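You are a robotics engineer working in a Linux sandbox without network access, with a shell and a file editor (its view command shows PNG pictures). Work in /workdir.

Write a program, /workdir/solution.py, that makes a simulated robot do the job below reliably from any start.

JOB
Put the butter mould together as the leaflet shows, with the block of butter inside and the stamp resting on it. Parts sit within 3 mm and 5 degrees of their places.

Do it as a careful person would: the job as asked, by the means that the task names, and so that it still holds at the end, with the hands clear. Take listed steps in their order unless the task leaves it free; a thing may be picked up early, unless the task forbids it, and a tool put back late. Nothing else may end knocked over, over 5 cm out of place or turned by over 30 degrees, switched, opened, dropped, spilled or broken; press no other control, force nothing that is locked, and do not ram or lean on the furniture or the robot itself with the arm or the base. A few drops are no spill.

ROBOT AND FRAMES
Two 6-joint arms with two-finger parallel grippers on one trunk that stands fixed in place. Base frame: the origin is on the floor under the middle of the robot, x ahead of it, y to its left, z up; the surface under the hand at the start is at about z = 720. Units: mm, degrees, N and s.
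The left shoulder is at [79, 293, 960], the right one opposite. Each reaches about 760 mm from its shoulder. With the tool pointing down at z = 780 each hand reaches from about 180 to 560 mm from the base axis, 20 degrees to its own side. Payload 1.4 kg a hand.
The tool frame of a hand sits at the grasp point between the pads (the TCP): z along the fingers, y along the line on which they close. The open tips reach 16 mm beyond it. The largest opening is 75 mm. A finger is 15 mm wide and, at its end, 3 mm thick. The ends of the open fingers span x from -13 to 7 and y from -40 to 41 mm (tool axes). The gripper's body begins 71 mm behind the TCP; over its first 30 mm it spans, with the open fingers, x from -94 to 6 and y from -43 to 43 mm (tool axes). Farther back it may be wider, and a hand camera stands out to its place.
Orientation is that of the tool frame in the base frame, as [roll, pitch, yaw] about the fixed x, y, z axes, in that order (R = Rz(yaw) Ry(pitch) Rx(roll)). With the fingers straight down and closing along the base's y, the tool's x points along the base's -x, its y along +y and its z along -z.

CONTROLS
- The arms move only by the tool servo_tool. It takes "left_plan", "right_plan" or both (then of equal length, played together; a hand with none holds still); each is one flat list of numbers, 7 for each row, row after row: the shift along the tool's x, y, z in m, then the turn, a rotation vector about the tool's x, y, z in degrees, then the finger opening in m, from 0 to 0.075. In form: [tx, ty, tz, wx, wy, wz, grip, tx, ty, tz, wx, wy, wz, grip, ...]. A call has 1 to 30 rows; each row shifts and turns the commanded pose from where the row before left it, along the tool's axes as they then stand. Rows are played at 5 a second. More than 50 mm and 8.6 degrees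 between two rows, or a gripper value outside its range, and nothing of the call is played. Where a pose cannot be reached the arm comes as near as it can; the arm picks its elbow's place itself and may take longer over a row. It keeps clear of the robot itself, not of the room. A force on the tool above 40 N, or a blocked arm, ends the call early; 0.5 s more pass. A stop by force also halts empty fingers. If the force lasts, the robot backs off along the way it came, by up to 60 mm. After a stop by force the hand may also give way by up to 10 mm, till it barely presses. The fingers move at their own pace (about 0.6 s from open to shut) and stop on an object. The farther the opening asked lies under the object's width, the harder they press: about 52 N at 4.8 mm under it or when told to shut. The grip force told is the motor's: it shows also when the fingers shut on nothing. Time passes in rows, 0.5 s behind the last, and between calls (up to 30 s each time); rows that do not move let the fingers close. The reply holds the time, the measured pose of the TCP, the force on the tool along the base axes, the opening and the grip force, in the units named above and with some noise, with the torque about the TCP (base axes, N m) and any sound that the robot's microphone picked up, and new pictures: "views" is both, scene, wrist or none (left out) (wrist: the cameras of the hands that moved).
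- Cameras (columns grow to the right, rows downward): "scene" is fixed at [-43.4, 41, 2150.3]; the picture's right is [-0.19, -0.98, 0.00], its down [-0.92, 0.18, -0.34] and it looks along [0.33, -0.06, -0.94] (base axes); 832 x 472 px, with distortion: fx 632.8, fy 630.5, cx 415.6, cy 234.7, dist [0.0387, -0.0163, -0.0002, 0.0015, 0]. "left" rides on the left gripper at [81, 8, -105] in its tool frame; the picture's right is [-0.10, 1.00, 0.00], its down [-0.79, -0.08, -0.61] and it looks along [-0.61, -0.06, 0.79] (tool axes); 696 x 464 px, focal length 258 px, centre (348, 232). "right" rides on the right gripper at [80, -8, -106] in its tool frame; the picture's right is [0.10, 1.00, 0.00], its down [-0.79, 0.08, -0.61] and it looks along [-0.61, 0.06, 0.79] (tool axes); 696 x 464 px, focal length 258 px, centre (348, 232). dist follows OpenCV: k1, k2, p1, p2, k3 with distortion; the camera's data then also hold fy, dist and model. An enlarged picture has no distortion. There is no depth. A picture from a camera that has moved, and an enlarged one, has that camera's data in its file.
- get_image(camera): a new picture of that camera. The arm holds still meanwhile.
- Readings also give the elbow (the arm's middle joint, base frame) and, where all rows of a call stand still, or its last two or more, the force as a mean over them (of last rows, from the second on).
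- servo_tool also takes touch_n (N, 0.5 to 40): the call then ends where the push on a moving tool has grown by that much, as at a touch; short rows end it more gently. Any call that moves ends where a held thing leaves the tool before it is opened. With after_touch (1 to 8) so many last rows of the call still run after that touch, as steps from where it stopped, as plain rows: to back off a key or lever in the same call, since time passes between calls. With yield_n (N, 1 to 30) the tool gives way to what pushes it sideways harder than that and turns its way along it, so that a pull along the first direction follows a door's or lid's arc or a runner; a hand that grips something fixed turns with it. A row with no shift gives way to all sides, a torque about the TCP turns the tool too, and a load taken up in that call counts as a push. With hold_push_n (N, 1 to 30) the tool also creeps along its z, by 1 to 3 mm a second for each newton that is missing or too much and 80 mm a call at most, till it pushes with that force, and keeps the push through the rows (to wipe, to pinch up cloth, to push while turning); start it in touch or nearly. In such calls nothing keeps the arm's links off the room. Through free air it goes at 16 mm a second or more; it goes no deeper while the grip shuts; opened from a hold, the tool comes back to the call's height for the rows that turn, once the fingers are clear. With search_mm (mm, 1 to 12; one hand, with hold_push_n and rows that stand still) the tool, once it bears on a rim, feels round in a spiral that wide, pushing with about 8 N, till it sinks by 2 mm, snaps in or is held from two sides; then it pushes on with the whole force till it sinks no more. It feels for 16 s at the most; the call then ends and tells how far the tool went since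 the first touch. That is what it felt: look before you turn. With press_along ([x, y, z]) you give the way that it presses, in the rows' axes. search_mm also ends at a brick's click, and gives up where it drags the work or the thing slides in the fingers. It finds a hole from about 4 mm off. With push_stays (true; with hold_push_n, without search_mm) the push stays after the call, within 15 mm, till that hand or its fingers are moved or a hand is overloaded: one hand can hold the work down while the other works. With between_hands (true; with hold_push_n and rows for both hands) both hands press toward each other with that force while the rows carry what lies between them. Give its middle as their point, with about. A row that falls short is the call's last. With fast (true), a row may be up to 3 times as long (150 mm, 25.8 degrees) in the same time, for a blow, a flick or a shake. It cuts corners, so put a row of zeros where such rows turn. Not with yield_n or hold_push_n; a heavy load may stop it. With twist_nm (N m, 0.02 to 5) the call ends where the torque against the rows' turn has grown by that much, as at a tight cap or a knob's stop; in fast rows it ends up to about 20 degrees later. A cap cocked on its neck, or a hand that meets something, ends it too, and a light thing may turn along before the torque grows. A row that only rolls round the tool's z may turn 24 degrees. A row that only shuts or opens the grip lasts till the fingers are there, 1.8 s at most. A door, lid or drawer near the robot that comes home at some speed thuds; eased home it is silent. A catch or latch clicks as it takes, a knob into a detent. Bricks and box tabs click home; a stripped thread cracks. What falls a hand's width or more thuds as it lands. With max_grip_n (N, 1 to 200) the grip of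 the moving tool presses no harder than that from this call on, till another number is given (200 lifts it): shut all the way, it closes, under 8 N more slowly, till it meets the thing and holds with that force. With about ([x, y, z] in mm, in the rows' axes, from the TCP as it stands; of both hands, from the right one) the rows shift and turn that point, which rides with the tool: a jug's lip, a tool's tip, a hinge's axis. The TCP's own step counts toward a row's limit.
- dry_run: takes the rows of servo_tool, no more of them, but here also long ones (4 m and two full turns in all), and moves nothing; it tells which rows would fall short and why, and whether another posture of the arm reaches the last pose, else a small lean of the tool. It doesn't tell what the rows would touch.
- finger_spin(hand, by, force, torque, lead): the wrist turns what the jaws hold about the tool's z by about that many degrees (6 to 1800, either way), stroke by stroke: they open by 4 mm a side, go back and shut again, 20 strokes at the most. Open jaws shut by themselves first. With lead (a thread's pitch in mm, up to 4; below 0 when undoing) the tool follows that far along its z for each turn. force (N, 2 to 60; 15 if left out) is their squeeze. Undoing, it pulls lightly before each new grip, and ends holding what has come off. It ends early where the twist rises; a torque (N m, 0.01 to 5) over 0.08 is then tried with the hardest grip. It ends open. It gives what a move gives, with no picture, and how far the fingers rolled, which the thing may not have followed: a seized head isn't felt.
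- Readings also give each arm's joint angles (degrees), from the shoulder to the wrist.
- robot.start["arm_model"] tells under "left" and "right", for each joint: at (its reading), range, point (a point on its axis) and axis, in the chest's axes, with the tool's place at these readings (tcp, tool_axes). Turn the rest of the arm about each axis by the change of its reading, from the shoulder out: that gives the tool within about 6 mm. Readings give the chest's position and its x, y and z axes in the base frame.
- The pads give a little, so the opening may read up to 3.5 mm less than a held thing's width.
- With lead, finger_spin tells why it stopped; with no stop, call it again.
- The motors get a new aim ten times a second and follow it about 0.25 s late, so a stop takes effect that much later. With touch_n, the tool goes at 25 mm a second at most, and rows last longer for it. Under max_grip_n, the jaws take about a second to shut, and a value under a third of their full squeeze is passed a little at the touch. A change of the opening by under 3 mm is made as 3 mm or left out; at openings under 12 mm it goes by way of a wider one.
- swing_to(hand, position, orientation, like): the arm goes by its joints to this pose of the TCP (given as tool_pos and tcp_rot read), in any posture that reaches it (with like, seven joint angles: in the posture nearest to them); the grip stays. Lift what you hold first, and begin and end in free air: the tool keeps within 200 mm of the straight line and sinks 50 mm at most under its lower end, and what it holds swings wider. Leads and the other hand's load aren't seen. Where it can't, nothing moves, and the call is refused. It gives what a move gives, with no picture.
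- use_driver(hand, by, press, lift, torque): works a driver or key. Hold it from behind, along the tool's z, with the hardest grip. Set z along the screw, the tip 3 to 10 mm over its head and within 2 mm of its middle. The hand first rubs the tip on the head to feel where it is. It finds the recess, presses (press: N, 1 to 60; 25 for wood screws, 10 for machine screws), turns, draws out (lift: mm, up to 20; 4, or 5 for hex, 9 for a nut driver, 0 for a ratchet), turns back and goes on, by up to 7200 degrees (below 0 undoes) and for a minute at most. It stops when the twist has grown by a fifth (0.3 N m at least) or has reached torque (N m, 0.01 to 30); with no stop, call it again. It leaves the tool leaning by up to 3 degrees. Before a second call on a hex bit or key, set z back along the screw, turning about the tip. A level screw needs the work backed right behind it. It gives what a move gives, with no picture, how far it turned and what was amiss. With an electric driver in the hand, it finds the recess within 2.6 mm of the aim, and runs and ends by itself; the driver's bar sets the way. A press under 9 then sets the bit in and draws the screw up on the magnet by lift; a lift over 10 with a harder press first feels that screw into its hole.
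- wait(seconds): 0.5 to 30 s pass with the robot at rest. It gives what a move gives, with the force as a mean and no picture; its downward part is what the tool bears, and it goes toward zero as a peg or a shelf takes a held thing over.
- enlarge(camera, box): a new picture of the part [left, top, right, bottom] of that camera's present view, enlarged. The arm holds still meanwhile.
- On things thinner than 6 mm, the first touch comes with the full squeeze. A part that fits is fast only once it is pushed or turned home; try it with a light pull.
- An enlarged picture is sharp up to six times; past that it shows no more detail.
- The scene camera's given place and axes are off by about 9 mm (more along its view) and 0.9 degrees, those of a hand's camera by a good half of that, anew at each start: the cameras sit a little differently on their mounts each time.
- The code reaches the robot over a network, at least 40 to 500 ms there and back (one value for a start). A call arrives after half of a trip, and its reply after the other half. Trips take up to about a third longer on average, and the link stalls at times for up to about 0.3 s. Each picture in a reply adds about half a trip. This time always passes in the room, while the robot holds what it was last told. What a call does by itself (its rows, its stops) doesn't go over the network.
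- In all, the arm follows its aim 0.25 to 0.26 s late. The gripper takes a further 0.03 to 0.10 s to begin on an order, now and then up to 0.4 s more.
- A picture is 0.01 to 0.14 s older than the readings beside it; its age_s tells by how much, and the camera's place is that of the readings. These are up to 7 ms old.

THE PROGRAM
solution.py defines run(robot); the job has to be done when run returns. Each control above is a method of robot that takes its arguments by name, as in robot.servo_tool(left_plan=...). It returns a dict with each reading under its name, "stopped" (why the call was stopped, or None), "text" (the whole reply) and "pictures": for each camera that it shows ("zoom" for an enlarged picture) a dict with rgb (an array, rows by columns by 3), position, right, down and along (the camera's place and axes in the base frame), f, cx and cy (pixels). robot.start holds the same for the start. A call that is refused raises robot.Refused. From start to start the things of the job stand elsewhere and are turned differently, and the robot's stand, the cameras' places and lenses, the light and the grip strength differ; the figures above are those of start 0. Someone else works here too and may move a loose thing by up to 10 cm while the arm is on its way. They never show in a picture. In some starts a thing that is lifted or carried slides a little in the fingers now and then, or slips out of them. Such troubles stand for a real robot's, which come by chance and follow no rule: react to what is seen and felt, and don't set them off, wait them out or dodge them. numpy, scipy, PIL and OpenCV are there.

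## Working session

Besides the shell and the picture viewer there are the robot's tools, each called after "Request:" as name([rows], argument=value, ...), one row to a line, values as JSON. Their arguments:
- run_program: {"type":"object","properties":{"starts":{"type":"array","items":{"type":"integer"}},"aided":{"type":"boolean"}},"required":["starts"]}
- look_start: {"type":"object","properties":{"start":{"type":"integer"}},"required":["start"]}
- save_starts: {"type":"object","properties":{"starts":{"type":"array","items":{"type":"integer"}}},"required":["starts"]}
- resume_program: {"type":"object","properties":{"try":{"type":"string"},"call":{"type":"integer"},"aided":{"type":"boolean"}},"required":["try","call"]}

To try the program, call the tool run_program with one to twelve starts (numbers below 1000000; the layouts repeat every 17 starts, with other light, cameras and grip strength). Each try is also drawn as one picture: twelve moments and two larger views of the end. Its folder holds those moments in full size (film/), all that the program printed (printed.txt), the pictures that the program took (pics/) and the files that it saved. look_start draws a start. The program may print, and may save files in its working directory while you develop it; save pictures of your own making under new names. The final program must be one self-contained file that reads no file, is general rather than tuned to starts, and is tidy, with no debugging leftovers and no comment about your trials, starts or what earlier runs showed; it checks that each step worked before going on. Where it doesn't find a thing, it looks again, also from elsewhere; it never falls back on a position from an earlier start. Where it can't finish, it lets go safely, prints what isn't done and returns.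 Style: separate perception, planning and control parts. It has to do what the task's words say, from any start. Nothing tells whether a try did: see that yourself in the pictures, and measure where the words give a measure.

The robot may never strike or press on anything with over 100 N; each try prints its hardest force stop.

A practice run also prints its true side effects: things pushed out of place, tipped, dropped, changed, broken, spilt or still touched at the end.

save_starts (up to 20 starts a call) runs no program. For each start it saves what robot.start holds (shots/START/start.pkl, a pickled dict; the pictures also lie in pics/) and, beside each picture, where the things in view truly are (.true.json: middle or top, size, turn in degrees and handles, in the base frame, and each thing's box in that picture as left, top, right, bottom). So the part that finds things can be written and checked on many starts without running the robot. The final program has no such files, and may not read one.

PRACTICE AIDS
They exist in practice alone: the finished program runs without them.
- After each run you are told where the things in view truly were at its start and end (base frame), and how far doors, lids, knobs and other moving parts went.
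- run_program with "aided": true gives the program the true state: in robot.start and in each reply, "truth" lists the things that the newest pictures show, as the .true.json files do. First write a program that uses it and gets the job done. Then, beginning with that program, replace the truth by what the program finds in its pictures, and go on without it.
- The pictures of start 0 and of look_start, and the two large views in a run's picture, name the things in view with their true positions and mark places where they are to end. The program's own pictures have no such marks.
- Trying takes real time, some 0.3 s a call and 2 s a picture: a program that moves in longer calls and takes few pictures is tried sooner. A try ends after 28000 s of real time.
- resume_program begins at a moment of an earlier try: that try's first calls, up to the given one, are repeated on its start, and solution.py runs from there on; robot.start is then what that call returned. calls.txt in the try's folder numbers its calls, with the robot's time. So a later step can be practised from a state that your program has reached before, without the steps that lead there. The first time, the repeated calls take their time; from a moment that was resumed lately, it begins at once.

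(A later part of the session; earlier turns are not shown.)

Request:
run_program(starts=[0,10,12,13,14,15,16,1,2,4,5,6], aided=true)

```text
start 0: the program ran to its end; ended at 564 s after 267 calls; force stops 0; side effects: none; picture: runs/047_start0/film.png
truly, at the start (base frame, mm): butter mould base middle [416.0, -8.0, 731.0], turned -6.0 degrees; grooved side board middle [656.0, 289.0, 763.0], turned -67.0 degrees; dark end board middle [369.0, 131.0, 758.0], turned -116.0 degrees; grooved side board middle [582.0, 258.0, 763.0], turned -67.0 degrees; dark end board middle [395.0, 185.0, 758.0], turned -116.0 degrees; mould hoop middle [563.0, -204.0, 728.0], turned -105.0 degrees; block of cold butter middle [334.0, -241.0, 753.0], turned 93.0 degrees; butter stamp middle [504.0, -473.0, 749.0], turned 121.0 degrees; short board rack middle [382.0, 158.0, 732.0], turned -26.0 degrees; butter slab middle [358.0, -213.0, 725.0], turned -100.0 degrees; long board rack middle [619.0, 273.0, 732.0], turned -67.0 degrees
truly, at the end (base frame, mm): butter mould base middle [416.0, -8.0, 731.0], turned -6.0 degrees; grooved side board middle [656.0, 289.0, 763.0], turned -67.0 degrees; dark end board middle [369.0, 131.0, 758.0], turned -116.0 degrees; grooved side board middle [582.0, 258.0, 763.0], turned -67.0 degrees; dark end board middle [395.0, 185.0, 758.0], turned -116.0 degrees; mould hoop middle [563.0, -204.0, 728.0], turned -105.0 degrees; block of cold butter middle [337.0, -236.0, 753.0], turned 92.0 degrees; butter stamp middle [504.0, -473.0, 749.0], turned 121.0 degrees; butter slab middle [358.0, -213.0, 725.0], turned -100.0 degrees; short board rack middle [382.0, 158.0, 732.0], turned -26.0 degrees; long board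 rack middle [619.0, 273.0, 732.0], turned -67.0 degrees
mode D10 trials 100 ok F [ 5.4  6.4  8.   9.3 15. ] stops 0

start 10: the program ran to its end; ended at 566 s after 268 calls; force stops 0; side effects: none; picture: runs/047_start10/film.png
truly, at the start (base frame, mm): butter mould base middle [456.0, 2.0, 731.0], turned -119.0 degrees; grooved side board middle [535.0, 302.0, 763.0], turned -85.0 degrees; dark end board middle [351.0, 225.0, 758.0], turned -82.0 degrees; grooved side board middle [455.0, 296.0, 763.0], turned -85.0 degrees; dark end board middle [343.0, 284.0, 758.0], turned -82.0 degrees; mould hoop middle [490.0, -351.0, 728.0], turned 87.0 degrees; block of cold butter middle [346.0, -190.0, 753.0], turned 8.0 degrees; butter stamp middle [300.0, -522.0, 749.0], turned -165.0 degrees; butter slab middle [337.0, -236.0, 725.0], turned -89.0 degrees; short board rack middle [347.0, 255.0, 732.0], turned 8.0 degrees; long board rack middle [495.0, 299.0, 732.0], turned -85.0 degrees
truly, at the end (base frame, mm): butter mould base middle [456.0, 2.0, 731.0], turned -119.0 degrees; grooved side board middle [535.0, 302.0, 763.0], turned -85.0 degrees; dark end board middle [351.0, 225.0, 758.0], turned -82.0 degrees; grooved side board middle [455.0, 296.0, 763.0], turned -85.0 degrees; dark end board middle [343.0, 284.0, 758.0], turned -82.0 degrees; mould hoop middle [490.0, -351.0, 728.0], turned 87.0 degrees; block of cold butter middle [349.0, -192.0, 753.0], turned 9.0 degrees; butter stamp middle [300.0, -522.0, 749.0], turned -165.0 degrees; butter slab middle [337.0, -236.0, 725.0], turned -89.0 degrees; short board rack middle [347.0, 255.0, 732.0], turned 8.0 degrees; long board rack middle [495.0, 299.0, 732.0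], turned -85.0 degrees; butter mould leaflet middle [776.0, -94.0, 853.0], turned -82.0 degrees
mode D10 trials 100 ok F [ 6.2  7.1  8.4  9.5 10.4] stops 0

start 12: the program ran to its end; ended at 525 s after 269 calls; force stops 0; side effects: none; picture: runs/047_start12/film.png
truly, at the start (base frame, mm): butter mould base middle [511.0, -216.0, 731.0], turned 89.0 degrees; grooved side board middle [538.0, 210.0, 763.0], turned -101.0 degrees; dark end board middle [317.0, 173.0, 758.0], turned -58.0 degrees; grooved side board middle [460.0, 226.0, 763.0], turned -101.0 degrees; dark end board middle [285.0, 224.0, 758.0], turned -58.0 degrees; mould hoop middle [502.0, -475.0, 728.0], turned 33.0 degrees; block of cold butter middle [261.0, -68.0, 743.0], turned -81.0 degrees; butter stamp middle [286.0, -512.0, 749.0], turned -78.0 degrees; short board rack middle [301.0, 198.0, 732.0], turned 32.0 degrees; long board rack middle [499.0, 218.0, 732.0], turned -101.0 degrees; butter slab middle [283.0, -234.0, 725.0], turned -96.0 degrees; butter mould leaflet middle [738.0, -27.0, 853.0], turned -94.0 degrees
truly, at the end (base frame, mm): butter mould base middle [511.0, -216.0, 731.0], turned 89.0 degrees; grooved side board middle [538.0, 210.0, 763.0], turned -101.0 degrees; dark end board middle [317.0, 173.0, 758.0], turned -58.0 degrees; grooved side board middle [460.0, 226.0, 763.0], turned -101.0 degrees; dark end board middle [285.0, 224.0, 758.0], turned -58.0 degrees; mould hoop middle [502.0, -475.0, 728.0], turned 33.0 degrees; block of cold butter middle [262.0, -77.0, 743.0], turned -80.0 degrees; butter stamp middle [286.0, -512.0, 749.0], turned -78.0 degrees; butter slab middle [283.0, -234.0, 725.0], turned -96.0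 degrees; short board rack middle [301.0, 198.0, 732.0], turned 32.0 degrees; long board rack middle [499.0, 218.0, 732.0], turned -101.0 degrees
mode D10 trials 100 ok F [ 5.7  6.6  8.2  9.1 10.4] stops 0

start 13: the program ran to its end; ended at 525 s after 267 calls; force stops 0; side effects: none; picture: runs/047_start13/film.png
truly, at the start (base frame, mm): butter mould base middle [529.0, -204.0, 731.0], turned -48.0 degrees; grooved side board middle [761.0, -21.0, 763.0], turned -162.0 degrees; dark end board middle [549.0, 64.0, 758.0], turned -148.0 degrees; grooved side board middle [736.0, 55.0, 763.0], turned -162.0 degrees; dark end board middle [600.0, 96.0, 758.0], turned -148.0 degrees; mould hoop middle [352.0, -561.0, 728.0], turned -72.0 degrees; block of cold butter middle [297.0, -120.0, 743.0], turned 67.0 degrees; butter stamp middle [392.0, -395.0, 749.0], turned -153.0 degrees; butter slab middle [271.0, -273.0, 725.0], turned -130.0 degrees; short board rack middle [575.0, 80.0, 732.0], turned -58.0 degrees
truly, at the end (base frame, mm): butter mould base middle [529.0, -204.0, 731.0], turned -48.0 degrees; grooved side board middle [761.0, -21.0, 763.0], turned -162.0 degrees; dark end board middle [549.0, 64.0, 758.0], turned -148.0 degrees; grooved side board middle [736.0, 55.0, 763.0], turned -162.0 degrees; dark end board middle [600.0, 96.0, 758.0], turned -148.0 degrees; mould hoop middle [352.0, -561.0, 728.0], turned -72.0 degrees; block of cold butter middle [300.0, -112.0, 743.0], turned 66.0 degrees; butter stamp middle [392.0, -395.0, 749.0], turned -153.0 degrees; butter slab middle [271.0, -273.0, 725.0], turned -130.0 degrees; short board rack middle [575.0, 80.0, 732.0], turned -58.0 degrees
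mode D10 trials 100 ok F [ 5.6  6.4  9.4 13.8 15.9] stops 0

start 14: the program ran to its end; ended at 552 s after 273 calls; force stops 0; side effects: none; picture: runs/047_start14/film.png
truly, at the start (base frame, mm): butter mould base middle [575.0, -62.0, 731.0], turned 54.0 degrees; grooved side board middle [592.0, 186.0, 763.0], turned -110.0 degrees; dark end board middle [395.0, 101.0, 758.0], turned -79.0 degrees; grooved side board middle [517.0, 214.0, 763.0], turned -110.0 degrees; dark end board middle [384.0, 160.0, 758.0], turned -79.0 degrees; mould hoop middle [594.0, -323.0, 728.0], turned 179.0 degrees; block of cold butter middle [392.0, -40.0, 743.0], turned 65.0 degrees; butter stamp middle [503.0, -532.0, 749.0], turned 71.0 degrees; short board rack middle [389.0, 131.0, 732.0], turned 11.0 degrees; butter slab middle [400.0, -303.0, 725.0], turned -91.0 degrees; long board rack middle [555.0, 200.0, 732.0], turned -110.0 degrees
truly, at the end (base frame, mm): butter mould base middle [575.0, -62.0, 731.0], turned 54.0 degrees; grooved side board middle [592.0, 186.0, 763.0], turned -110.0 degrees; dark end board middle [395.0, 101.0, 758.0], turned -79.0 degrees; grooved side board middle [517.0, 214.0, 763.0], turned -110.0 degrees; dark end board middle [384.0, 160.0, 758.0], turned -79.0 degrees; mould hoop middle [594.0, -323.0, 728.0], turned 179.0 degrees; block of cold butter middle [389.0, -48.0, 743.0], turned 67.0 degrees; butter stamp middle [503.0, -532.0, 749.0], turned 71.0 degrees; short board rack middle [389.0, 131.0, 732.0], turned 11.0 degrees; butter slab middle [400.0, -303.0, 725.0], turned -91.0 degrees; long board rack middle [555.0, 200.0, 732.0], turned -110.0 degrees
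mode D10 trials 100 ok F [ 6.7  7.8  8.8 10.  10.8] stops 0

start 15: the program ran to its end; ended at 629 s after 267 calls; force stops 0; side effects: none; picture: runs/047_start15/film.png
truly, at the start (base frame, mm): butter mould base middle [498.0, -54.0, 731.0], turned 150.0 degrees; grooved side board middle [554.0, 213.0, 763.0], turned -85.0 degrees; dark end board middle [392.0, 172.0, 758.0], turned -62.0 degrees; grooved side board middle [474.0, 206.0, 763.0], turned -85.0 degrees; dark end board middle [363.0, 225.0, 758.0], turned -62.0 degrees; mould hoop middle [614.0, -381.0, 728.0], turned -151.0 degrees; block of cold butter middle [439.0, -275.0, 750.0], turned 71.0 degrees; butter stamp middle [432.0, -431.0, 749.0], turned -18.0 degrees; short board rack middle [377.0, 198.0, 732.0], turned 28.0 degrees; long board rack middle [514.0, 210.0, 732.0], turned -85.0 degrees; butter slab middle [370.0, -298.0, 725.0], turned -86.0 degrees
truly, at the end (base frame, mm): butter mould base middle [498.0, -54.0, 731.0], turned 150.0 degrees; grooved side board middle [554.0, 213.0, 763.0], turned -85.0 degrees; dark end board middle [392.0, 172.0, 758.0], turned -62.0 degrees; grooved side board middle [474.0, 206.0, 763.0], turned -85.0 degrees; dark end board middle [363.0, 225.0, 758.0], turned -62.0 degrees; mould hoop middle [614.0, -381.0, 728.0], turned -151.0 degrees; block of cold butter middle [447.0, -257.0, 749.0], turned 71.0 degrees; butter stamp middle [432.0, -431.0, 749.0], turned -18.0 degrees; butter slab middle [368.0, -298.0, 725.0], turned -85.0 degrees; short board rack middle [377.0, 198.0, 732.0], turned 28.0 degrees; long board rack middle [514.0, 210.0, 732.0], turned -85.0 degrees
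mode D10 trials 100 ok F [ 5.6  7.   8.4  9.6 10.8] stops 0

start 16: the program ran to its end; ended at 562 s after 267 calls; force stops 0; side effects: none; picture: runs/047_start16/film.png
truly, at the start (base frame, mm): butter mould base middle [493.0, -63.0, 731.0], turned -30.0 degrees; grooved side board middle [589.0, 154.0, 763.0], turned -111.0 degrees; dark end board middle [410.0, 160.0, 758.0], turned -74.0 degrees; grooved side board middle [514.0, 183.0, 763.0], turned -111.0 degrees; dark end board middle [394.0, 218.0, 758.0], turned -74.0 degrees; mould hoop middle [674.0, -479.0, 728.0], turned -130.0 degrees; block of cold butter middle [475.0, -350.0, 750.0], turned -94.0 degrees; butter stamp middle [346.0, -473.0, 749.0], turned 97.0 degrees; short board rack middle [402.0, 189.0, 732.0], turned 16.0 degrees; butter slab middle [407.0, -323.0, 725.0], turned -83.0 degrees; long board rack middle [551.0, 168.0, 732.0], turned -111.0 degrees
truly, at the end (base frame, mm): butter mould base middle [493.0, -63.0, 731.0], turned -30.0 degrees; grooved side board middle [589.0, 154.0, 763.0], turned -111.0 degrees; dark end board middle [410.0, 160.0, 758.0], turned -74.0 degrees; grooved side board middle [514.0, 183.0, 763.0], turned -111.0 degrees; dark end board middle [394.0, 218.0, 758.0], turned -74.0 degrees; mould hoop middle [674.0, -479.0, 728.0], turned -130.0 degrees; block of cold butter middle [476.0, -330.0, 749.0], turned -93.0 degrees; butter stamp middle [346.0, -473.0, 749.0], turned 97.0 degrees; butter slab middle [406.0, -323.0, 725.0], turned -83.0 degrees; short board rack middle [402.0, 189.0, 732.0], turned 16.0 degrees; long board rack middle [551.0, 168.0, 732.0], turned -111.0 degrees; butter mould leaflet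 middle [849.0, -76.0, 853.0], turned -89.0 degrees
mode D8 trials 100 ok F [ 4.5  5.6  8.   9.4 14.5] stops 0

start 1: the program ran to its end; ended at 615 s after 267 calls; force stops 0; side effects: none; picture: runs/047_start1/film.png
truly, at the start (base frame, mm): butter mould base middle [340.0, 32.0, 731.0], turned -87.0 degrees; grooved side board middle [612.0, 238.0, 763.0], turned -113.0 degrees; dark end board middle [392.0, 238.0, 758.0], turned -106.0 degrees; grooved side board middle [539.0, 269.0, 763.0], turned -113.0 degrees; dark end board middle [409.0, 296.0, 758.0], turned -106.0 degrees; mould hoop middle [683.0, -251.0, 728.0], turned -101.0 degrees; block of cold butter middle [550.0, -99.0, 753.0], turned 169.0 degrees; butter stamp middle [563.0, -417.0, 749.0], turned -105.0 degrees; short board rack middle [400.0, 267.0, 732.0], turned -16.0 degrees; long board rack middle [576.0, 254.0, 732.0], turned -113.0 degrees; butter slab middle [505.0, -96.0, 725.0], turned -104.0 degrees
truly, at the end (base frame, mm): butter mould base middle [340.0, 32.0, 731.0], turned -87.0 degrees; grooved side board middle [612.0, 238.0, 763.0], turned -113.0 degrees; dark end board middle [392.0, 238.0, 758.0], turned -106.0 degrees; grooved side board middle [539.0, 269.0, 763.0], turned -113.0 degrees; dark end board middle [409.0, 296.0, 758.0], turned -106.0 degrees; mould hoop middle [683.0, -251.0, 728.0], turned -101.0 degrees; block of cold butter middle [553.0, -103.0, 753.0], turned 170.0 degrees; butter stamp middle [563.0, -417.0, 749.0], turned -105.0 degrees; butter slab middle [505.0, -96.0, 725.0], turned -104.0 degrees; short board rack middle [400.0, 267.0, 732.0], turned -16.0 degrees; butter mould leaflet middle [834.0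, 95.0, 853.0], turned -84.0 degrees; long board rack middle [576.0, 254.0, 732.0], turned -113.0 degrees
mode D8 trials 100 ok F [ 4.8  6.3  8.2 10.1 14.9] stops 0

start 2: the program ran to its end; ended at 520 s after 267 calls; force stops 0; side effects: none; picture: runs/047_start2/film.png
truly, at the start (base frame, mm): butter mould base middle [629.0, -29.0, 731.0], turned -108.0 degrees; grooved side board middle [780.0, 175.0, 763.0], turned -167.0 degrees; dark end board middle [510.0, 117.0, 758.0], turned -97.0 degrees; grooved side board middle [762.0, 253.0, 763.0], turned -167.0 degrees; dark end board middle [517.0, 177.0, 758.0], turned -97.0 degrees; mould hoop middle [400.0, -368.0, 728.0], turned 131.0 degrees; block of cold butter middle [364.0, -94.0, 751.0], turned -41.0 degrees; butter stamp middle [207.0, -198.0, 749.0], turned -137.0 degrees; butter slab middle [328.0, -35.0, 725.0], turned -122.0 degrees; short board rack middle [513.0, 147.0, 732.0], turned -7.0 degrees
truly, at the end (base frame, mm): butter mould base middle [629.0, -29.0, 731.0], turned -108.0 degrees; grooved side board middle [780.0, 175.0, 763.0], turned -167.0 degrees; dark end board middle [510.0, 117.0, 758.0], turned -97.0 degrees; grooved side board middle [762.0, 253.0, 763.0], turned -167.0 degrees; dark end board middle [517.0, 177.0, 758.0], turned -97.0 degrees; mould hoop middle [400.0, -368.0, 728.0], turned 131.0 degrees; block of cold butter middle [390.0, -120.0, 748.0], turned -42.0 degrees; butter stamp middle [207.0, -198.0, 749.0], turned -137.0 degrees; butter slab middle [328.0, -35.0, 725.0], turned -123.0 degrees; short board rack middle [513.0, 147.0, 732.0], turned -7.0 degrees
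mode D8 trials 100 ok F [ 4.5  5.8  7.5  9.  14.7] stops 0

start 4: the program ran to its end; ended at 586 s after 267 calls; force stops 0; side effects: none; picture: runs/047_start4/film.png
truly, at the start (base frame, mm): butter mould base middle [485.0, 19.0, 731.0], turned 172.0 degrees; grooved side board middle [608.0, 262.0, 763.0], turned -100.0 degrees; dark end board middle [397.0, 165.0, 758.0], turned -58.0 degrees; grooved side board middle [530.0, 276.0, 763.0], turned -100.0 degrees; dark end board middle [366.0, 216.0, 758.0], turned -58.0 degrees; mould hoop middle [553.0, -147.0, 728.0], turned -2.0 degrees; block of cold butter middle [488.0, -282.0, 743.0], turned 58.0 degrees; butter stamp middle [404.0, -434.0, 749.0], turned -43.0 degrees; butter slab middle [397.0, -194.0, 725.0], turned -89.0 degrees; short board rack middle [382.0, 190.0, 732.0], turned 32.0 degrees; long board rack middle [569.0, 269.0, 732.0], turned -100.0 degrees
truly, at the end (base frame, mm): butter mould base middle [485.0, 19.0, 731.0], turned 172.0 degrees; grooved side board middle [608.0, 262.0, 763.0], turned -100.0 degrees; dark end board middle [397.0, 165.0, 758.0], turned -58.0 degrees; grooved side board middle [530.0, 276.0, 763.0], turned -100.0 degrees; dark end board middle [366.0, 216.0, 758.0], turned -58.0 degrees; mould hoop middle [553.0, -147.0, 728.0], turned -2.0 degrees; block of cold butter middle [488.0, -281.0, 743.0], turned 57.0 degrees; butter stamp middle [404.0, -434.0, 749.0], turned -43.0 degrees; butter slab middle [397.0, -194.0, 725.0], turned -89.0 degrees; short board rack middle [382.0, 190.0, 732.0], turned 32.0 degrees; long board rack middle [569.0, 269.0, 732.0], turned -100.0 degrees
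mode D12 trials 100 ok F [ 6.4  7.7 10.7 11.9 18.3] stops 0

start 5: the program ran to its end; ended at 572 s after 267 calls; force stops 0; side effects: none; picture: runs/047_start5/film.png
truly, at the start (base frame, mm): butter mould base middle [434.0, 125.0, 731.0], turned -170.0 degrees; grooved side board middle [540.0, 369.0, 763.0], turned -62.0 degrees; dark end board middle [358.0, 270.0, 758.0], turned -90.0 degrees; grooved side board middle [470.0, 331.0, 763.0], turned -62.0 degrees; dark end board middle [358.0, 330.0, 758.0], turned -90.0 degrees; mould hoop middle [562.0, -239.0, 728.0], turned 94.0 degrees; block of cold butter middle [492.0, -31.0, 743.0], turned -79.0 degrees; butter stamp middle [400.0, -344.0, 749.0], turned 103.0 degrees; short board rack middle [358.0, 300.0, 732.0], turned 0.0 degrees; butter slab middle [381.0, -191.0, 725.0], turned -85.0 degrees; long board rack middle [505.0, 350.0, 732.0], turned -62.0 degrees
truly, at the end (base frame, mm): butter mould base middle [434.0, 125.0, 731.0], turned -170.0 degrees; grooved side board middle [540.0, 369.0, 763.0], turned -62.0 degrees; dark end board middle [358.0, 270.0, 758.0], turned -90.0 degrees; grooved side board middle [470.0, 331.0, 763.0], turned -62.0 degrees; dark end board middle [358.0, 330.0, 758.0], turned -90.0 degrees; mould hoop middle [562.0, -239.0, 728.0], turned 94.0 degrees; block of cold butter middle [489.0, -18.0, 743.0], turned -79.0 degrees; butter stamp middle [400.0, -344.0, 749.0], turned 103.0 degrees; butter slab middle [381.0, -191.0, 725.0], turned -85.0 degrees; short board rack middle [358.0, 300.0, 732.0], turned 0.0 degrees; butter mould leaflet middle [758.0, 68.0, 853.0], turned -79.0 degrees; long board rack middle [505.0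, 350.0, 732.0], turned -62.0 degrees
mode D12 trials 100 ok F [ 7.   7.5  9.6 12.1 17.1] stops 0

start 6: the program ran to its end; ended at 596 s after 275 calls; force stops 0; side effects: none; picture: runs/047_start6/film.png
truly, at the start (base frame, mm): butter mould base middle [443.0, 58.0, 731.0], turned 149.0 degrees; grooved side board middle [688.0, 313.0, 763.0], turned -77.0 degrees; dark end board middle [322.0, 254.0, 758.0], turned -93.0 degrees; grooved side board middle [610.0, 295.0, 763.0], turned -77.0 degrees; dark end board middle [325.0, 314.0, 758.0], turned -93.0 degrees; mould hoop middle [344.0, -379.0, 728.0], turned -69.0 degrees; block of cold butter middle [590.0, -128.0, 743.0], turned 140.0 degrees; butter stamp middle [550.0, -258.0, 749.0], turned 62.0 degrees; short board rack middle [323.0, 284.0, 732.0], turned -3.0 degrees; butter slab middle [349.0, -198.0, 725.0], turned -93.0 degrees; long board rack middle [649.0, 304.0, 732.0], turned -77.0 degrees
truly, at the end (base frame, mm): butter mould base middle [443.0, 58.0, 731.0], turned 149.0 degrees; grooved side board middle [688.0, 313.0, 763.0], turned -77.0 degrees; dark end board middle [322.0, 254.0, 758.0], turned -93.0 degrees; grooved side board middle [610.0, 295.0, 763.0], turned -77.0 degrees; dark end board middle [325.0, 314.0, 758.0], turned -93.0 degrees; mould hoop middle [344.0, -379.0, 728.0], turned -69.0 degrees; block of cold butter middle [587.0, -129.0, 743.0], turned 139.0 degrees; butter stamp middle [550.0, -258.0, 749.0], turned 62.0 degrees; butter mould leaflet middle [780.0, -77.0, 853.0], turned -91.0 degrees; short board rack middle [323.0, 284.0, 732.0], turned -3.0 degrees; butter slab middle [349.0, -198.0, 725.0], turned -93.0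 degrees; long board rack middle [649.0, 304.0, 732.0], turned -77.0 degrees
mode D12 trials 100 ok F [ 7.1  7.7 11.4 12.4 15. ] stops 0
```

```bash
cd /workdir && wc -l src/*.py && cat src/80_skills.py
```

```text
    18 src/00_head.py
   109 src/10_geometry.py
    78 src/20_shape.py
    56 src/22_linkage.py
    52 src/24_hand.py
    30 src/25_room.py
   199 src/26_parts.py
   275 src/30_fit.py
   185 src/35_detect.py
   445 src/40_world.py
    69 src/60_routes.py
   421 src/62_plan.py
   127 src/70_arm.py
   358 src/80_skills.py
   116 src/90_job.py
  2538 total
class Mishap(Exception):
    """A step did not go as planned."""


class Surprise(Mishap):
    """A step was given up because things are not as its plan took them to be."""


class Skills:
    """What the hands can do, each step with its check."""

    ATTEMPTS = 5        # to get a part into its seat with one hold
    STRONG = 200.0      # no limit on the grip
    LEAST_SQUEEZE = 1.6     # N: enough to carry the butter
    SHOVE_FORCE = 1.0       # N: about what it takes to slide a part
    BITES = (1.55, 2.55, 3.55, 4.55)    # how far under a soft thing's width the fingers are sent, one try after another

    def __init__(self, robot):
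        self.arms = {side: Arm(robot, side) for side in ("left", "right")}
        self.world = World(robot, self.arms)
        self.router, self.planner, self.held_width = Router(self.world), Planner(self.world), 0.0

    # Moving

    def _follow(self, side, path, speed=30.0, free=True):
        arm, hand = self.arms[side], self.world.hands[side]
        done = arm.follow(np.array(path) - hand.link.value, speed, free)
        self.world.follow_arm(arm, not free)
        for load in self.world.borne_by(hand):
            if hand.width < 0.6 * self.held_width or arm.squeeze < 0.4 * self.LEAST_SQUEEZE:
                self.world.lose(load)
                raise Mishap(f"the {load.name} left the fingers")
        if not done:
            raise Mishap(f"the {side} arm was stopped: {arm.reply['stopped'] or 'out of reach'}")

    def travel(self, side, goal):
        path = self.router.route(side, goal)
        if path is None:
            raise Mishap(f"the {side} arm has no free way")
        self._follow(side, path)

    def _travel_to(self, side, tool):
        self.travel(side, self.router.within_reach(side, tool))

    def park(self, side):
        arm = self.arms[side]
        if np.abs(self.world.hands[side].joints - POST).max() > 8:
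            self.travel(side, POST)
        if arm.adrift:
            arm.anchor()
            self.world.follow_arm(arm, False)

    def park_both(self):
        for hand in sorted(self.world.hands.values(), key=lambda hand: len(self.world.borne_by(hand))):
            self.park(hand.name)

    def _glide(self, side, tools, speed=8.0, free=False):
        """Moves the tool on straight lines through some poses."""
        tools, dense = [self.world.hands[side].pose] + list(tools), []
        for start, end in zip(tools, tools[1:]):
            count = 1 + int(np.linalg.norm(end[:3, 3] - start[:3, 3]) / 25)
            dense += [between(start, end, (step + 1) / count) for step in range(count)]
        self._follow(side, self.router.within_reach(side, np.array(dense)), speed, free)

    def _settle(self, side, tool, point, tolerance, free=True):
        """Comes down to a pose from just above, again until a point on the tool is within tolerance."""
        hand, bias = self.world.hands[side], np.zeros(3)
        wanted = apply(hand.linkage.forward(self.router.within_reach(side, tool)), point)
        for again in range(5):
            path = self.router.within_reach(side, shift(*-bias) @ shift(z=(10, 0)) @ tool)
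            if again:
                self._follow(side, path[:1], 5)
            self._follow(side, path, 5, free)
            miss = (apply(hand.pose, point) - wanted) * (1, 1, 0.6 * free)
            if np.linalg.norm(miss) < tolerance:
                return
            bias += 0.0 if free else 0.5 * miss

    def _grip(self, side, opening, force=STRONG):
        self.arms[side].grip(float(opening), force)
        self.world.follow_arm(self.arms[side], False)

    def _close(self, side, kind, width):
        """Shuts the fingers on a thing, on a soft one just far enough to hold it; tells whether they have it."""
        arm = self.arms[side]
        for opening in width - np.array(self.BITES) if kind.soft else [0]:
            self._grip(side, opening, kind.force)
            if abs(arm.width - width + 1) < 4 and arm.squeeze > self.LEAST_SQUEEZE:
                return True
            self._grip(side, min(width + kind.play, FULL_OPENING))
        return False

    def _open(self, hand, opening, force):
        """Opens the fingers. Where they spread against something, they come off it and go a little higher."""
        for _ in range(3):
            self._grip(hand.name, opening)
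            if hand.width > opening - 2:
                return
            self._grip(hand.name, max(hand.width - 3, 0), force)
            self._glide(hand.name, [shift(z=4) @ hand.pose], 5)

    def rise(self, side):
        """Takes a hand, with whatever it holds, straight up from the work."""
        hand = self.world.hands[side]
        if not self.world.borne_by(hand) and hand.width < 6:
            self._grip(side, 10)
        if hand.pose[2, 3] < TABLE + 160:
            self._glide(side, [shift(z=TABLE + 170 - hand.pose[2, 3]) @ hand.pose])

    # Looking

    def _see(self, side, thing):
        """Brings the belief about a thing up to date; a thing that is not found near its place is lost."""
        world, place, held = self.world, thing.root.pose, thing is self.world.held()
        for camera, factor in ((side, 0), (side, 12), (other(side), 5)):
            world.loosen(thing.root, factor)
            support = world.look(camera, world.family(thing))[thing] or 0
            if not held and offset(thing.root.pose, place)[0] > 20:
                world.lose(thing.root)
                raise Surprise(f"the {thing.root.name} has moved")
            if support > (world.GOOD_FIT if factor else world.SURE_FIT):
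                return
        if not held:
            world.lose(thing)
        raise Surprise(f"the {thing.name} is not where it was")

    def _see_mould(self, side, part, seat):
        """Looks at a part and the mould with both hands' cameras; gives the part's supports."""
        world, base = self.world, self.world.base
        things = list(dict.fromkeys(world.family(base) + [part]))
        focus = np.vstack([part.corners, apply(base.pose @ seat, part.shape.corners)])
        looks = [world.look(other(side), things, np.vstack([focus, base.corners])), world.look(side, things, focus)]
        if max(look[base] or 0 for look in looks) < world.GOOD_FIT:
            self._see(side, base)
        else:
            self._check_mould([one for one in world.borne_by(base) if one is not part], looks)
        return [look[part] for look in looks if look[part] is not None]

    def _check_mould(self, parts, looks):
        """Makes sure that some parts, as far as they show, are still in their seats. In doubt, all cameras look again."""
        world = self.world

        def unseen():
            return [part for part in parts
                    if max((look[part] for look in looks if look[part] is not None), default=1) < world.GOOD_FIT]

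        if unseen() or not looks:
            world.jostle(world.base, 2)
            looks = looks + [world.look(camera, world.family(world.base)) for camera in world.cameras]
        for part in unseen():
            world.lose(part)
        if unseen():
            raise Mishap(f"the {unseen()[0].name} is not in its seat")

    def _see_held(self, side, part, seat, doubt):
        """Looks at a held part and the mould, both of which may have shifted."""
        self.world.loosen(part, doubt)
        self.world.jostle(self.world.base, doubt)
        if max(self._see_mould(side, part, seat), default=0) < self.world.SURE_FIT:
            self._see(side, part)

    def inspect(self):
        """Takes the hands away and looks the mould over."""
        self.park_both()
        self.world.jostle(self.world.base, 2)
        self._see("left", self.world.base)
        self._check_mould(self.world.borne_by(self.world.base), [])

    # Taking and letting go

    def _reach_for(self, carry, opening):
        """Brings an open hand down to its pose on a thing, by sight; gives the twist by which it is off."""
        world, thing, side = self.world, carry.thing, carry.side
        hand, planned = world.hands[side], thing.pose

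        def tool(share=0.0):
            return hover(thing.pose @ carry.taken, share)

        def see():
            self._see(side, thing)
            if (offset(thing.pose, planned) > (30, 15)).any():
                raise Surprise(f"the {thing.name} lies otherwise than thought")

        if thing is not world.held():
            self.park(other(side))
        if thing.kind.soft:
            self._grip(side, 0)     # the fingers move in whole millimetres, which count exactly from here
        self._grip(side, opening)
        self._travel_to(side, tool(1))
        world.jostle(thing, 3)
        if thing.handled and thing.kind.reversible and thing.parent is None:
            world.confirm(thing, [side, other(side)])
        see()
        self._glide(side, [tool(0.5)], 12, free=True)
        see()
        for tolerance in (3.5, 4.5, 6):
            self._settle(side, tool(0.38), PAD, np.clip(0.3 * (hand.width - carry.width), 1.4, 2.0))
            self._glide(side, [tool()], 6)
            see()
            found = to_twist(inverse(tool()) @ hand.pose)
            if math.hypot(0.7 * found[0], found[2]) < tolerance:
                return found
            self._glide(side, [tool(0.38)], 6)
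        raise Mishap(f"the fingers did not get down to the {thing.name}")

    def shove(self, carry):
        """Pushes a part along with the fingertips; it then has to be found anew."""
        part, hand, move = carry.thing, self.world.hands[carry.side], carry.place @ inverse(carry.thing.pose)
        self._reach_for(carry, carry.width)
        tool, force, part.handled = part.pose @ carry.taken, self.SHOVE_FORCE * move[:3, 3] / np.linalg.norm(move[:3, 3]), True
        path = self.router.within_reach(hand.name, slide_path(tool, move @ tool))
        self.world.lose(part)
        self._follow(hand.name, [joints + hand.linkage.give(joints, TIP, force) for joints in path], 6, free=False)
        self._glide(hand.name, [hover(hand.pose)])

    def take(self, carry):
        """Closes a hand on a thing; a part is then lifted clear, or left by the other hand if that has it."""
        world, thing, side, giver = self.world, carry.thing, carry.side, carry.thing.parent
        hand, found = world.hands[side], self._reach_for(carry, min(carry.width + thing.kind.play, FULL_OPENING))
        if not self._close(side, thing.kind, carry.width):
            raise Mishap(f"the fingers did not close on the {thing.name}")
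        self.held_width, bearers = hand.width, {one.root for one in world.touching(thing)}
        world.put(thing, hand, inverse(carry.held @ from_twist(found * (1, 0, 1, 0, 1, 0))), thing.kind.hold, 2)
        if not thing.kind.fit:
            return
        if isinstance(giver, Hand):
            self._grip(giver.name, FULL_OPENING)
            self._glide(giver.name, [giver.pose @ shift(z=-60)])
        else:
            self._glide(side, [shift(z=self.planner.lift(thing)) @ hand.pose], 6)
        for bearer in bearers:
            world.jostle(bearer, 2)
        self._see(side, thing)

    def let_go(self, thing, parent=None):
        """Opens the hand that holds a thing and backs it off. The thing is then borne by `parent`, or by the table."""
        world, hand = self.world, thing.parent
        self.arms[hand.name].relax()
        self._open(hand, release_opening(hand.width + 2), thing.kind.force)
        if parent:
            world.put(thing, parent, inverse(parent.pose) @ thing.pose, LEANING, 2)
        else:
            world.put(thing, None, lying_pose(thing.kind, thing.pose), LYING, 4)
        self._glide(hand.name, [shift(z=22) @ hand.pose @ shift(z=-25)])

    # Putting down

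    def deliver(self, carry):
        """Brings a held thing to its seat, to the other hand or to its place on the table."""
        if carry.seat is not None:
            return self._insert(carry.thing, carry.side, carry.seat)
        thing, side = carry.thing, carry.side
        if carry.sequel:
            self.park(other(side))
            self._travel_to(side, carry.place @ inverse(thing.link.value))
            self.take(carry.sequel)
            return self.deliver(carry.sequel)
        if thing.kind.fit:
            self._travel_to(side, shift(z=Planner.LIFT + 10) @ carry.place @ inverse(thing.link.value))
            self.world.loosen(thing, 2)
            self.world.look(side, [thing] + self.world.known_near(thing))
            self._glide(side, shift(z=(8, -5)) @ carry.place @ inverse(thing.link.value), 5)
        else:
            self._glide(side, slide_path(thing.pose, carry.place) @ inverse(thing.link.value))
        self.let_go(thing)
        self._see(side, thing)

    def set_down(self, part):
        """Lowers a part onto whatever is under it, and lets it go."""
        hand, depths = part.parent, np.arange(2, 500, 2)
        balls = np.vstack([placed_balls(part.pose, part.shape.balls), hand_balls(hand.pose, hand.width)])
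        gaps = clearance(placed_balls(shift(z=-depths), balls), [TABLE_SOLID] + self.world.solids([part]))
        self._glide(hand.name, [shift(z=-depths[np.argmax(gaps < 0)]) @ hand.pose])
        self.let_go(part)

    def _tool_for(self, part, place):
        """The tool's pose that brings a held part to a place in the base's frame."""
        return self.world.base.pose @ place @ inverse(part.link.value)

    def _height(self, part, seat, pick=max):
        """How far the corners of a part lie above where they would in a seat: at the most, or at the least."""
        return pick(apply(inverse(seat) @ inverse(self.world.base.pose) @ part.pose, part.shape.corners)[:, 2]
                    - part.shape.corners[:, 2])

    def _insert(self, part, side, seat):
        world, fit = self.world, part.kind.fit
        self.park(other(side))
        self._travel_to(side, self._tool_for(part, shift(z=fit.rim + 32) @ seat))
        for attempt in range(self.ATTEMPTS):
            self._see_held(side, part, seat, 2.5)
            ways = self.planner.entries(part, seat)
            if not ways:
                break
            landing, *steps = ways[attempt % len(ways)][1]
            self._land(part, side, seat, landing)
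            self._feel_along(part, side, seat, steps)
            if self._push_home(part, side, seat) and self._centre(part, side, seat):
                self.let_go(part, world.base)
                return self._check_seated(part, side, seat)
            self._glide(side, [shift(z=fit.rim + 22 - self._height(part, seat, min)) @ world.hands[side].pose], 6)
        raise Mishap(f"the {part.name} does not go in as it is held")

    def _land(self, part, side, seat, step):
        """Sets a part's leading corner lightly into the gap that it is to enter."""
        for height in (13, 0, 0, 0):
            self._settle(side, self._tool_for(part, shift(z=height) @ step.place), apply(part.link.value, step.point),
                         2.0 if height else 1.0, free=height > 0)
            self._see_held(side, part, seat, 0.3)
            miss = apply(inverse(self.world.base.pose) @ part.pose, step.point) - apply(step.place, step.point)
            if not height and np.linalg.norm(miss * (1, 1, 0.15)) < 1.5:
                return

    def _feel_along(self, part, side, seat, steps):
        """Takes a part through some steps in which it bears on the mould, and then looks where both have got to."""
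        linkage, axes, path = part.parent.linkage, self.world.base.pose[:3, :3], []
        for step in steps:
            joints = self.router.within_reach(side, self._tool_for(part, step.place))
            path.append(joints + linkage.give(joints, apply(part.link.value, step.point), axes @ step.force))
        self._follow(side, path, 5, free=False)
        self._see_held(side, part, seat, 2.0)

    def _push_home(self, part, side, seat):
        """Lowers a part that has entered the mould, rocking it where it sticks; tells whether it got there."""
        fit, last = part.kind.fit, self.planner.release_height(part, seat)
        height, stalls, stuck = self._height(part, seat), 0, False
        while height > 1.1 * last + 2.5:
            if height > fit.rim - 3.5 or stalls > 2:
                return False
            self._feel_along(part, side, seat, lowering_steps(fit, seat, height, last, stuck))
            before, height = height, self._height(part, seat)
            stuck = height > before - 3
            stalls += stuck
        return True

    def _centre(self, part, side, seat):
        """Brings a part that has room to spare to the middle of its seat; tells whether it is still home."""
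        for _ in range(3 * part.kind.fit.roomy):
            x, y, height = apply(inverse(self.world.base.pose @ seat), part.pose[:3, 3])
            if math.hypot(x, y) < 1.3:
                break
            self._settle(side, self._tool_for(part, shift(z=height) @ seat), part.link.value[:3, 3], 0.8, free=False)
            self._see_held(side, part, seat, 0.3)
        return self._push_home(part, side, seat)

    def _check_seated(self, part, side, seat):
        """Makes sure that a released part lies in its seat; otherwise notes where it does lie."""
        world, released = self.world, shift(z=-part.kind.fit.drop) @ part.link.value
        world.jostle(world.base, 1.5)
        world.put_in_seat(part, seat)
        if np.mean(self._see_mould(side, part, seat) or 0) > world.SURE_FIT:
            return
        world.put(part, world.base, released, LEANING, 3)
        seen = max(self._see_mould(side, part, seat), default=0) > world.GOOD_FIT
        if seen and is_seated(part.link.value, seat):
            return world.put_in_seat(part, seat)
        if not seen:
            world.lose(part)
        raise Mishap(f"the {part.name} is not in its seat")
```

```bash
cd /workdir && cat src/70_arm.py
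```

```text
# ----------------------------------------------------------------------------
# Control
# ----------------------------------------------------------------------------

class Drag:
    """How far an arm's joints rest from their aims: each droops, and trails by its friction. Both are learnt."""

    USUAL_FRICTION = np.array([0.32, 1.55, 0.9, 0.8, 0.7, 0.7])
    SCATTER = np.array([0.08, 0.15, 0.25, 0.3, 0.12, 0.12])
    SAG = np.array([0.1, 0.25, 0.3, 0.7, 0.7, 0.4])

    def __init__(self):
        self.state = np.c_[np.zeros(6), self.USUAL_FRICTION]
        self.covariance = np.c_[self.SAG, 0.25 * self.USUAL_FRICTION][:, None] ** 2 * np.eye(2)

    @staticmethod
    def _terms(joints, direction):
        """What droop and friction count for; the shoulder's friction grows as the arm leans out."""
        load = np.array([1, 0.75 + 0.65 * math.sin(math.radians(joints[1])), 1, 1, 1, 1])
        return np.c_[np.ones(6), direction * load]

    def aim(self, joints, direction=0):
        """The aims that bring the joints to some angles, if they get there moving in these directions."""
        return joints + (self.state * self._terms(joints, direction)).sum(axis=1)

    def doubt(self, amount):
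        """Allows for a change of posture or load."""
        self.covariance += (amount * np.c_[self.SAG, 0.1 * self.USUAL_FRICTION])[:, None] ** 2 * np.eye(2)

    def learn(self, joints, direction, aim, roughness):
        """Takes in where the joints came to rest for some aims; direction 0 tells nothing."""
        terms = self._terms(joints, direction) * (direction != 0)[:, None]
        shared = (self.covariance @ terms[..., None])[..., 0]
        gain = shared / ((terms * shared).sum(axis=1) + (roughness * self.SCATTER) ** 2)[:, None]
        self.state = self.state + gain * np.clip(aim - self.aim(joints, direction), -2, 2)[:, None]
        self.covariance = self.covariance - gain[..., None] * shared[:, None]


class Arm:
    """Drives one arm by its joints, leading each by as much as it drags."""

    LEAST_STEP = np.array([0.06, 0.12, 0.15, 0.15, 0.12, 0.15])

    def __init__(self, robot, side):
        self.robot, self.side, self.linkage, self.drag = robot, side, Linkage(side), Drag()
        self.read(robot.start)
        self.aim, self.direction, self.adrift, self.opening = self.joints.copy(), np.zeros(6), True, FULL_OPENING

    def read(self, reply):
        """Takes the readings of a reply; the tool's pose sharpens the rounded joint angles."""
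        joints = np.delete(reply[f"{self.side}_joint angles"], 2)
        rotation = Rotation.from_euler("xyz", reply[f"{self.side}_tcp_rot"], degrees=True).as_matrix()
        miss = to_twist(inverse(self.linkage.forward(joints)) @ pose(rotation, reply[f"{self.side}_tool_pos"]))
        weights = np.array([0.3, 0.3, 0.3, 1, 1, 1])
        system = np.vstack([self.linkage.jacobian(joints) * weights[:, None], np.eye(6)])
        self.joints = joints + np.linalg.lstsq(system, np.r_[miss * weights, np.zeros(6)], rcond=None)[0]
        self.width, self.squeeze, self.reply = reply[f"{self.side}_grip_width"], reply[f"{self.side}_grasp_force"], reply

    def _steps(self, start, end, speed):
        """Aims from `start` to `end`, a row apart."""
        count = 1
        while True:
            aims = np.linspace(start, end, count + 1)
            tools = self.linkage.forward(aims)
            longest = max((np.array(list(map(offset, tools, tools[1:]))) / (speed, 7.5)).max(),
                          np.abs(end - start).max() / count / max(0.2 * speed, 1.0))
            if longest <= 1:
                return list(aims[1:])
            count = max(count + 1, math.ceil(count * longest))

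    def _play(self, aims, **options):
        """Sends the aims as rows; tells whether all of them were played."""
        for first in range(0, len(aims), 30):
            batch = aims[first:first + 30]
            tools = self.linkage.forward([self.aim] + batch)
            rows = [np.r_[to_twist(step) * (1e-3, 1e-3, 1e-3, 1, 1, 1), self.opening * 1e-3]
                    for step in inverse(tools[:-1]) @ tools[1:]]
            self.read(self.robot.servo_tool(**{f"{self.side}_plan": np.ravel(rows).tolist()}, **options))
            self.aim = batch[-1]
            if self.reply["stopped"] or any("out of reach" in key for key in self.reply):
                self.aim, self.direction, self.adrift = self.drag.aim(self.joints), np.zeros(6), True
                self.drag.doubt(3)
                return False
        return True

    def follow(self, path, speed=30.0, free=True):
        """Moves through joint targets at `speed` mm a row. A move through free air teaches how the joints drag."""
        aims, here, moved, direction = [self.aim], self.joints, np.zeros(6), self.direction
        for target in np.clip(path, self.linkage.LOW + 1, self.linkage.HIGH - 1.5):
            moving = np.abs(target - here) > self.LEAST_STEP
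            moved = np.where(moving, np.where(moved * (target - here) > 0, moved, 0) + target - here, moved)
            turning, direction = moving & (np.sign(moved) != direction), np.where(moving, np.sign(moved), direction)
            if turning.any():
                aims += self._steps(aims[-1], np.where(turning, self.drag.aim(here, 0.7 * direction), aims[-1]), 45)
            still = np.clip(aims[-1], self.drag.aim(here, -1), self.drag.aim(here, 1))
            aims += self._steps(aims[-1], np.where(moving, self.drag.aim(target, direction), still), speed)
            here = np.where(moving, target, here)
        self.drag.doubt(0.08 + 0.02 * np.abs(here - self.joints).max())
        start, self.direction, done = self.joints, direction, self._play(aims[1:] + aims[-1:])
        if done and free:
            stirred, short = direction * (self.joints - start) > 0.05, direction * (here - self.joints) > 0
            telling = (np.abs(moved) > 2 * self.LEAST_STEP) & (stirred | short)
            self.drag.learn(self.joints, direction * telling, self.aim, 1 + (speed / 15) ** 2)
        return done

    def relax(self):
        """Stops pushing against whatever the tool bears on."""
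        self.direction = np.zeros(6)
        return self._play(self._steps(self.aim, self.drag.aim(self.joints), 6))

    def anchor(self):
        """Sends the aim as an absolute pose; at the start and after a stop the robot's own may differ from it."""
        tool = self.linkage.forward(self.aim)
        angles = Rotation.from_matrix(tool[:3, :3]).as_euler("xyz", degrees=True)
        self.read(self.robot.swing_to(hand=self.side, position=tool[:3, 3].tolist(), orientation=angles.tolist(),
                                      like=np.insert(self.aim, 2, 0).tolist()))
        self.adrift, self.direction, self.drag = False, np.zeros(6), Drag()

    def grip(self, opening, force):
        """Sets the fingers, and waits until they have come to rest."""
        self.opening = opening
        self.drag.doubt(0.7)
        for _ in range(4):
            before = self.width
            self._play([self.aim] * 3, max_grip_n=force)
            if abs(self.width - opening) < 1.5 or abs(self.width - before) < 1.0:
                return
```

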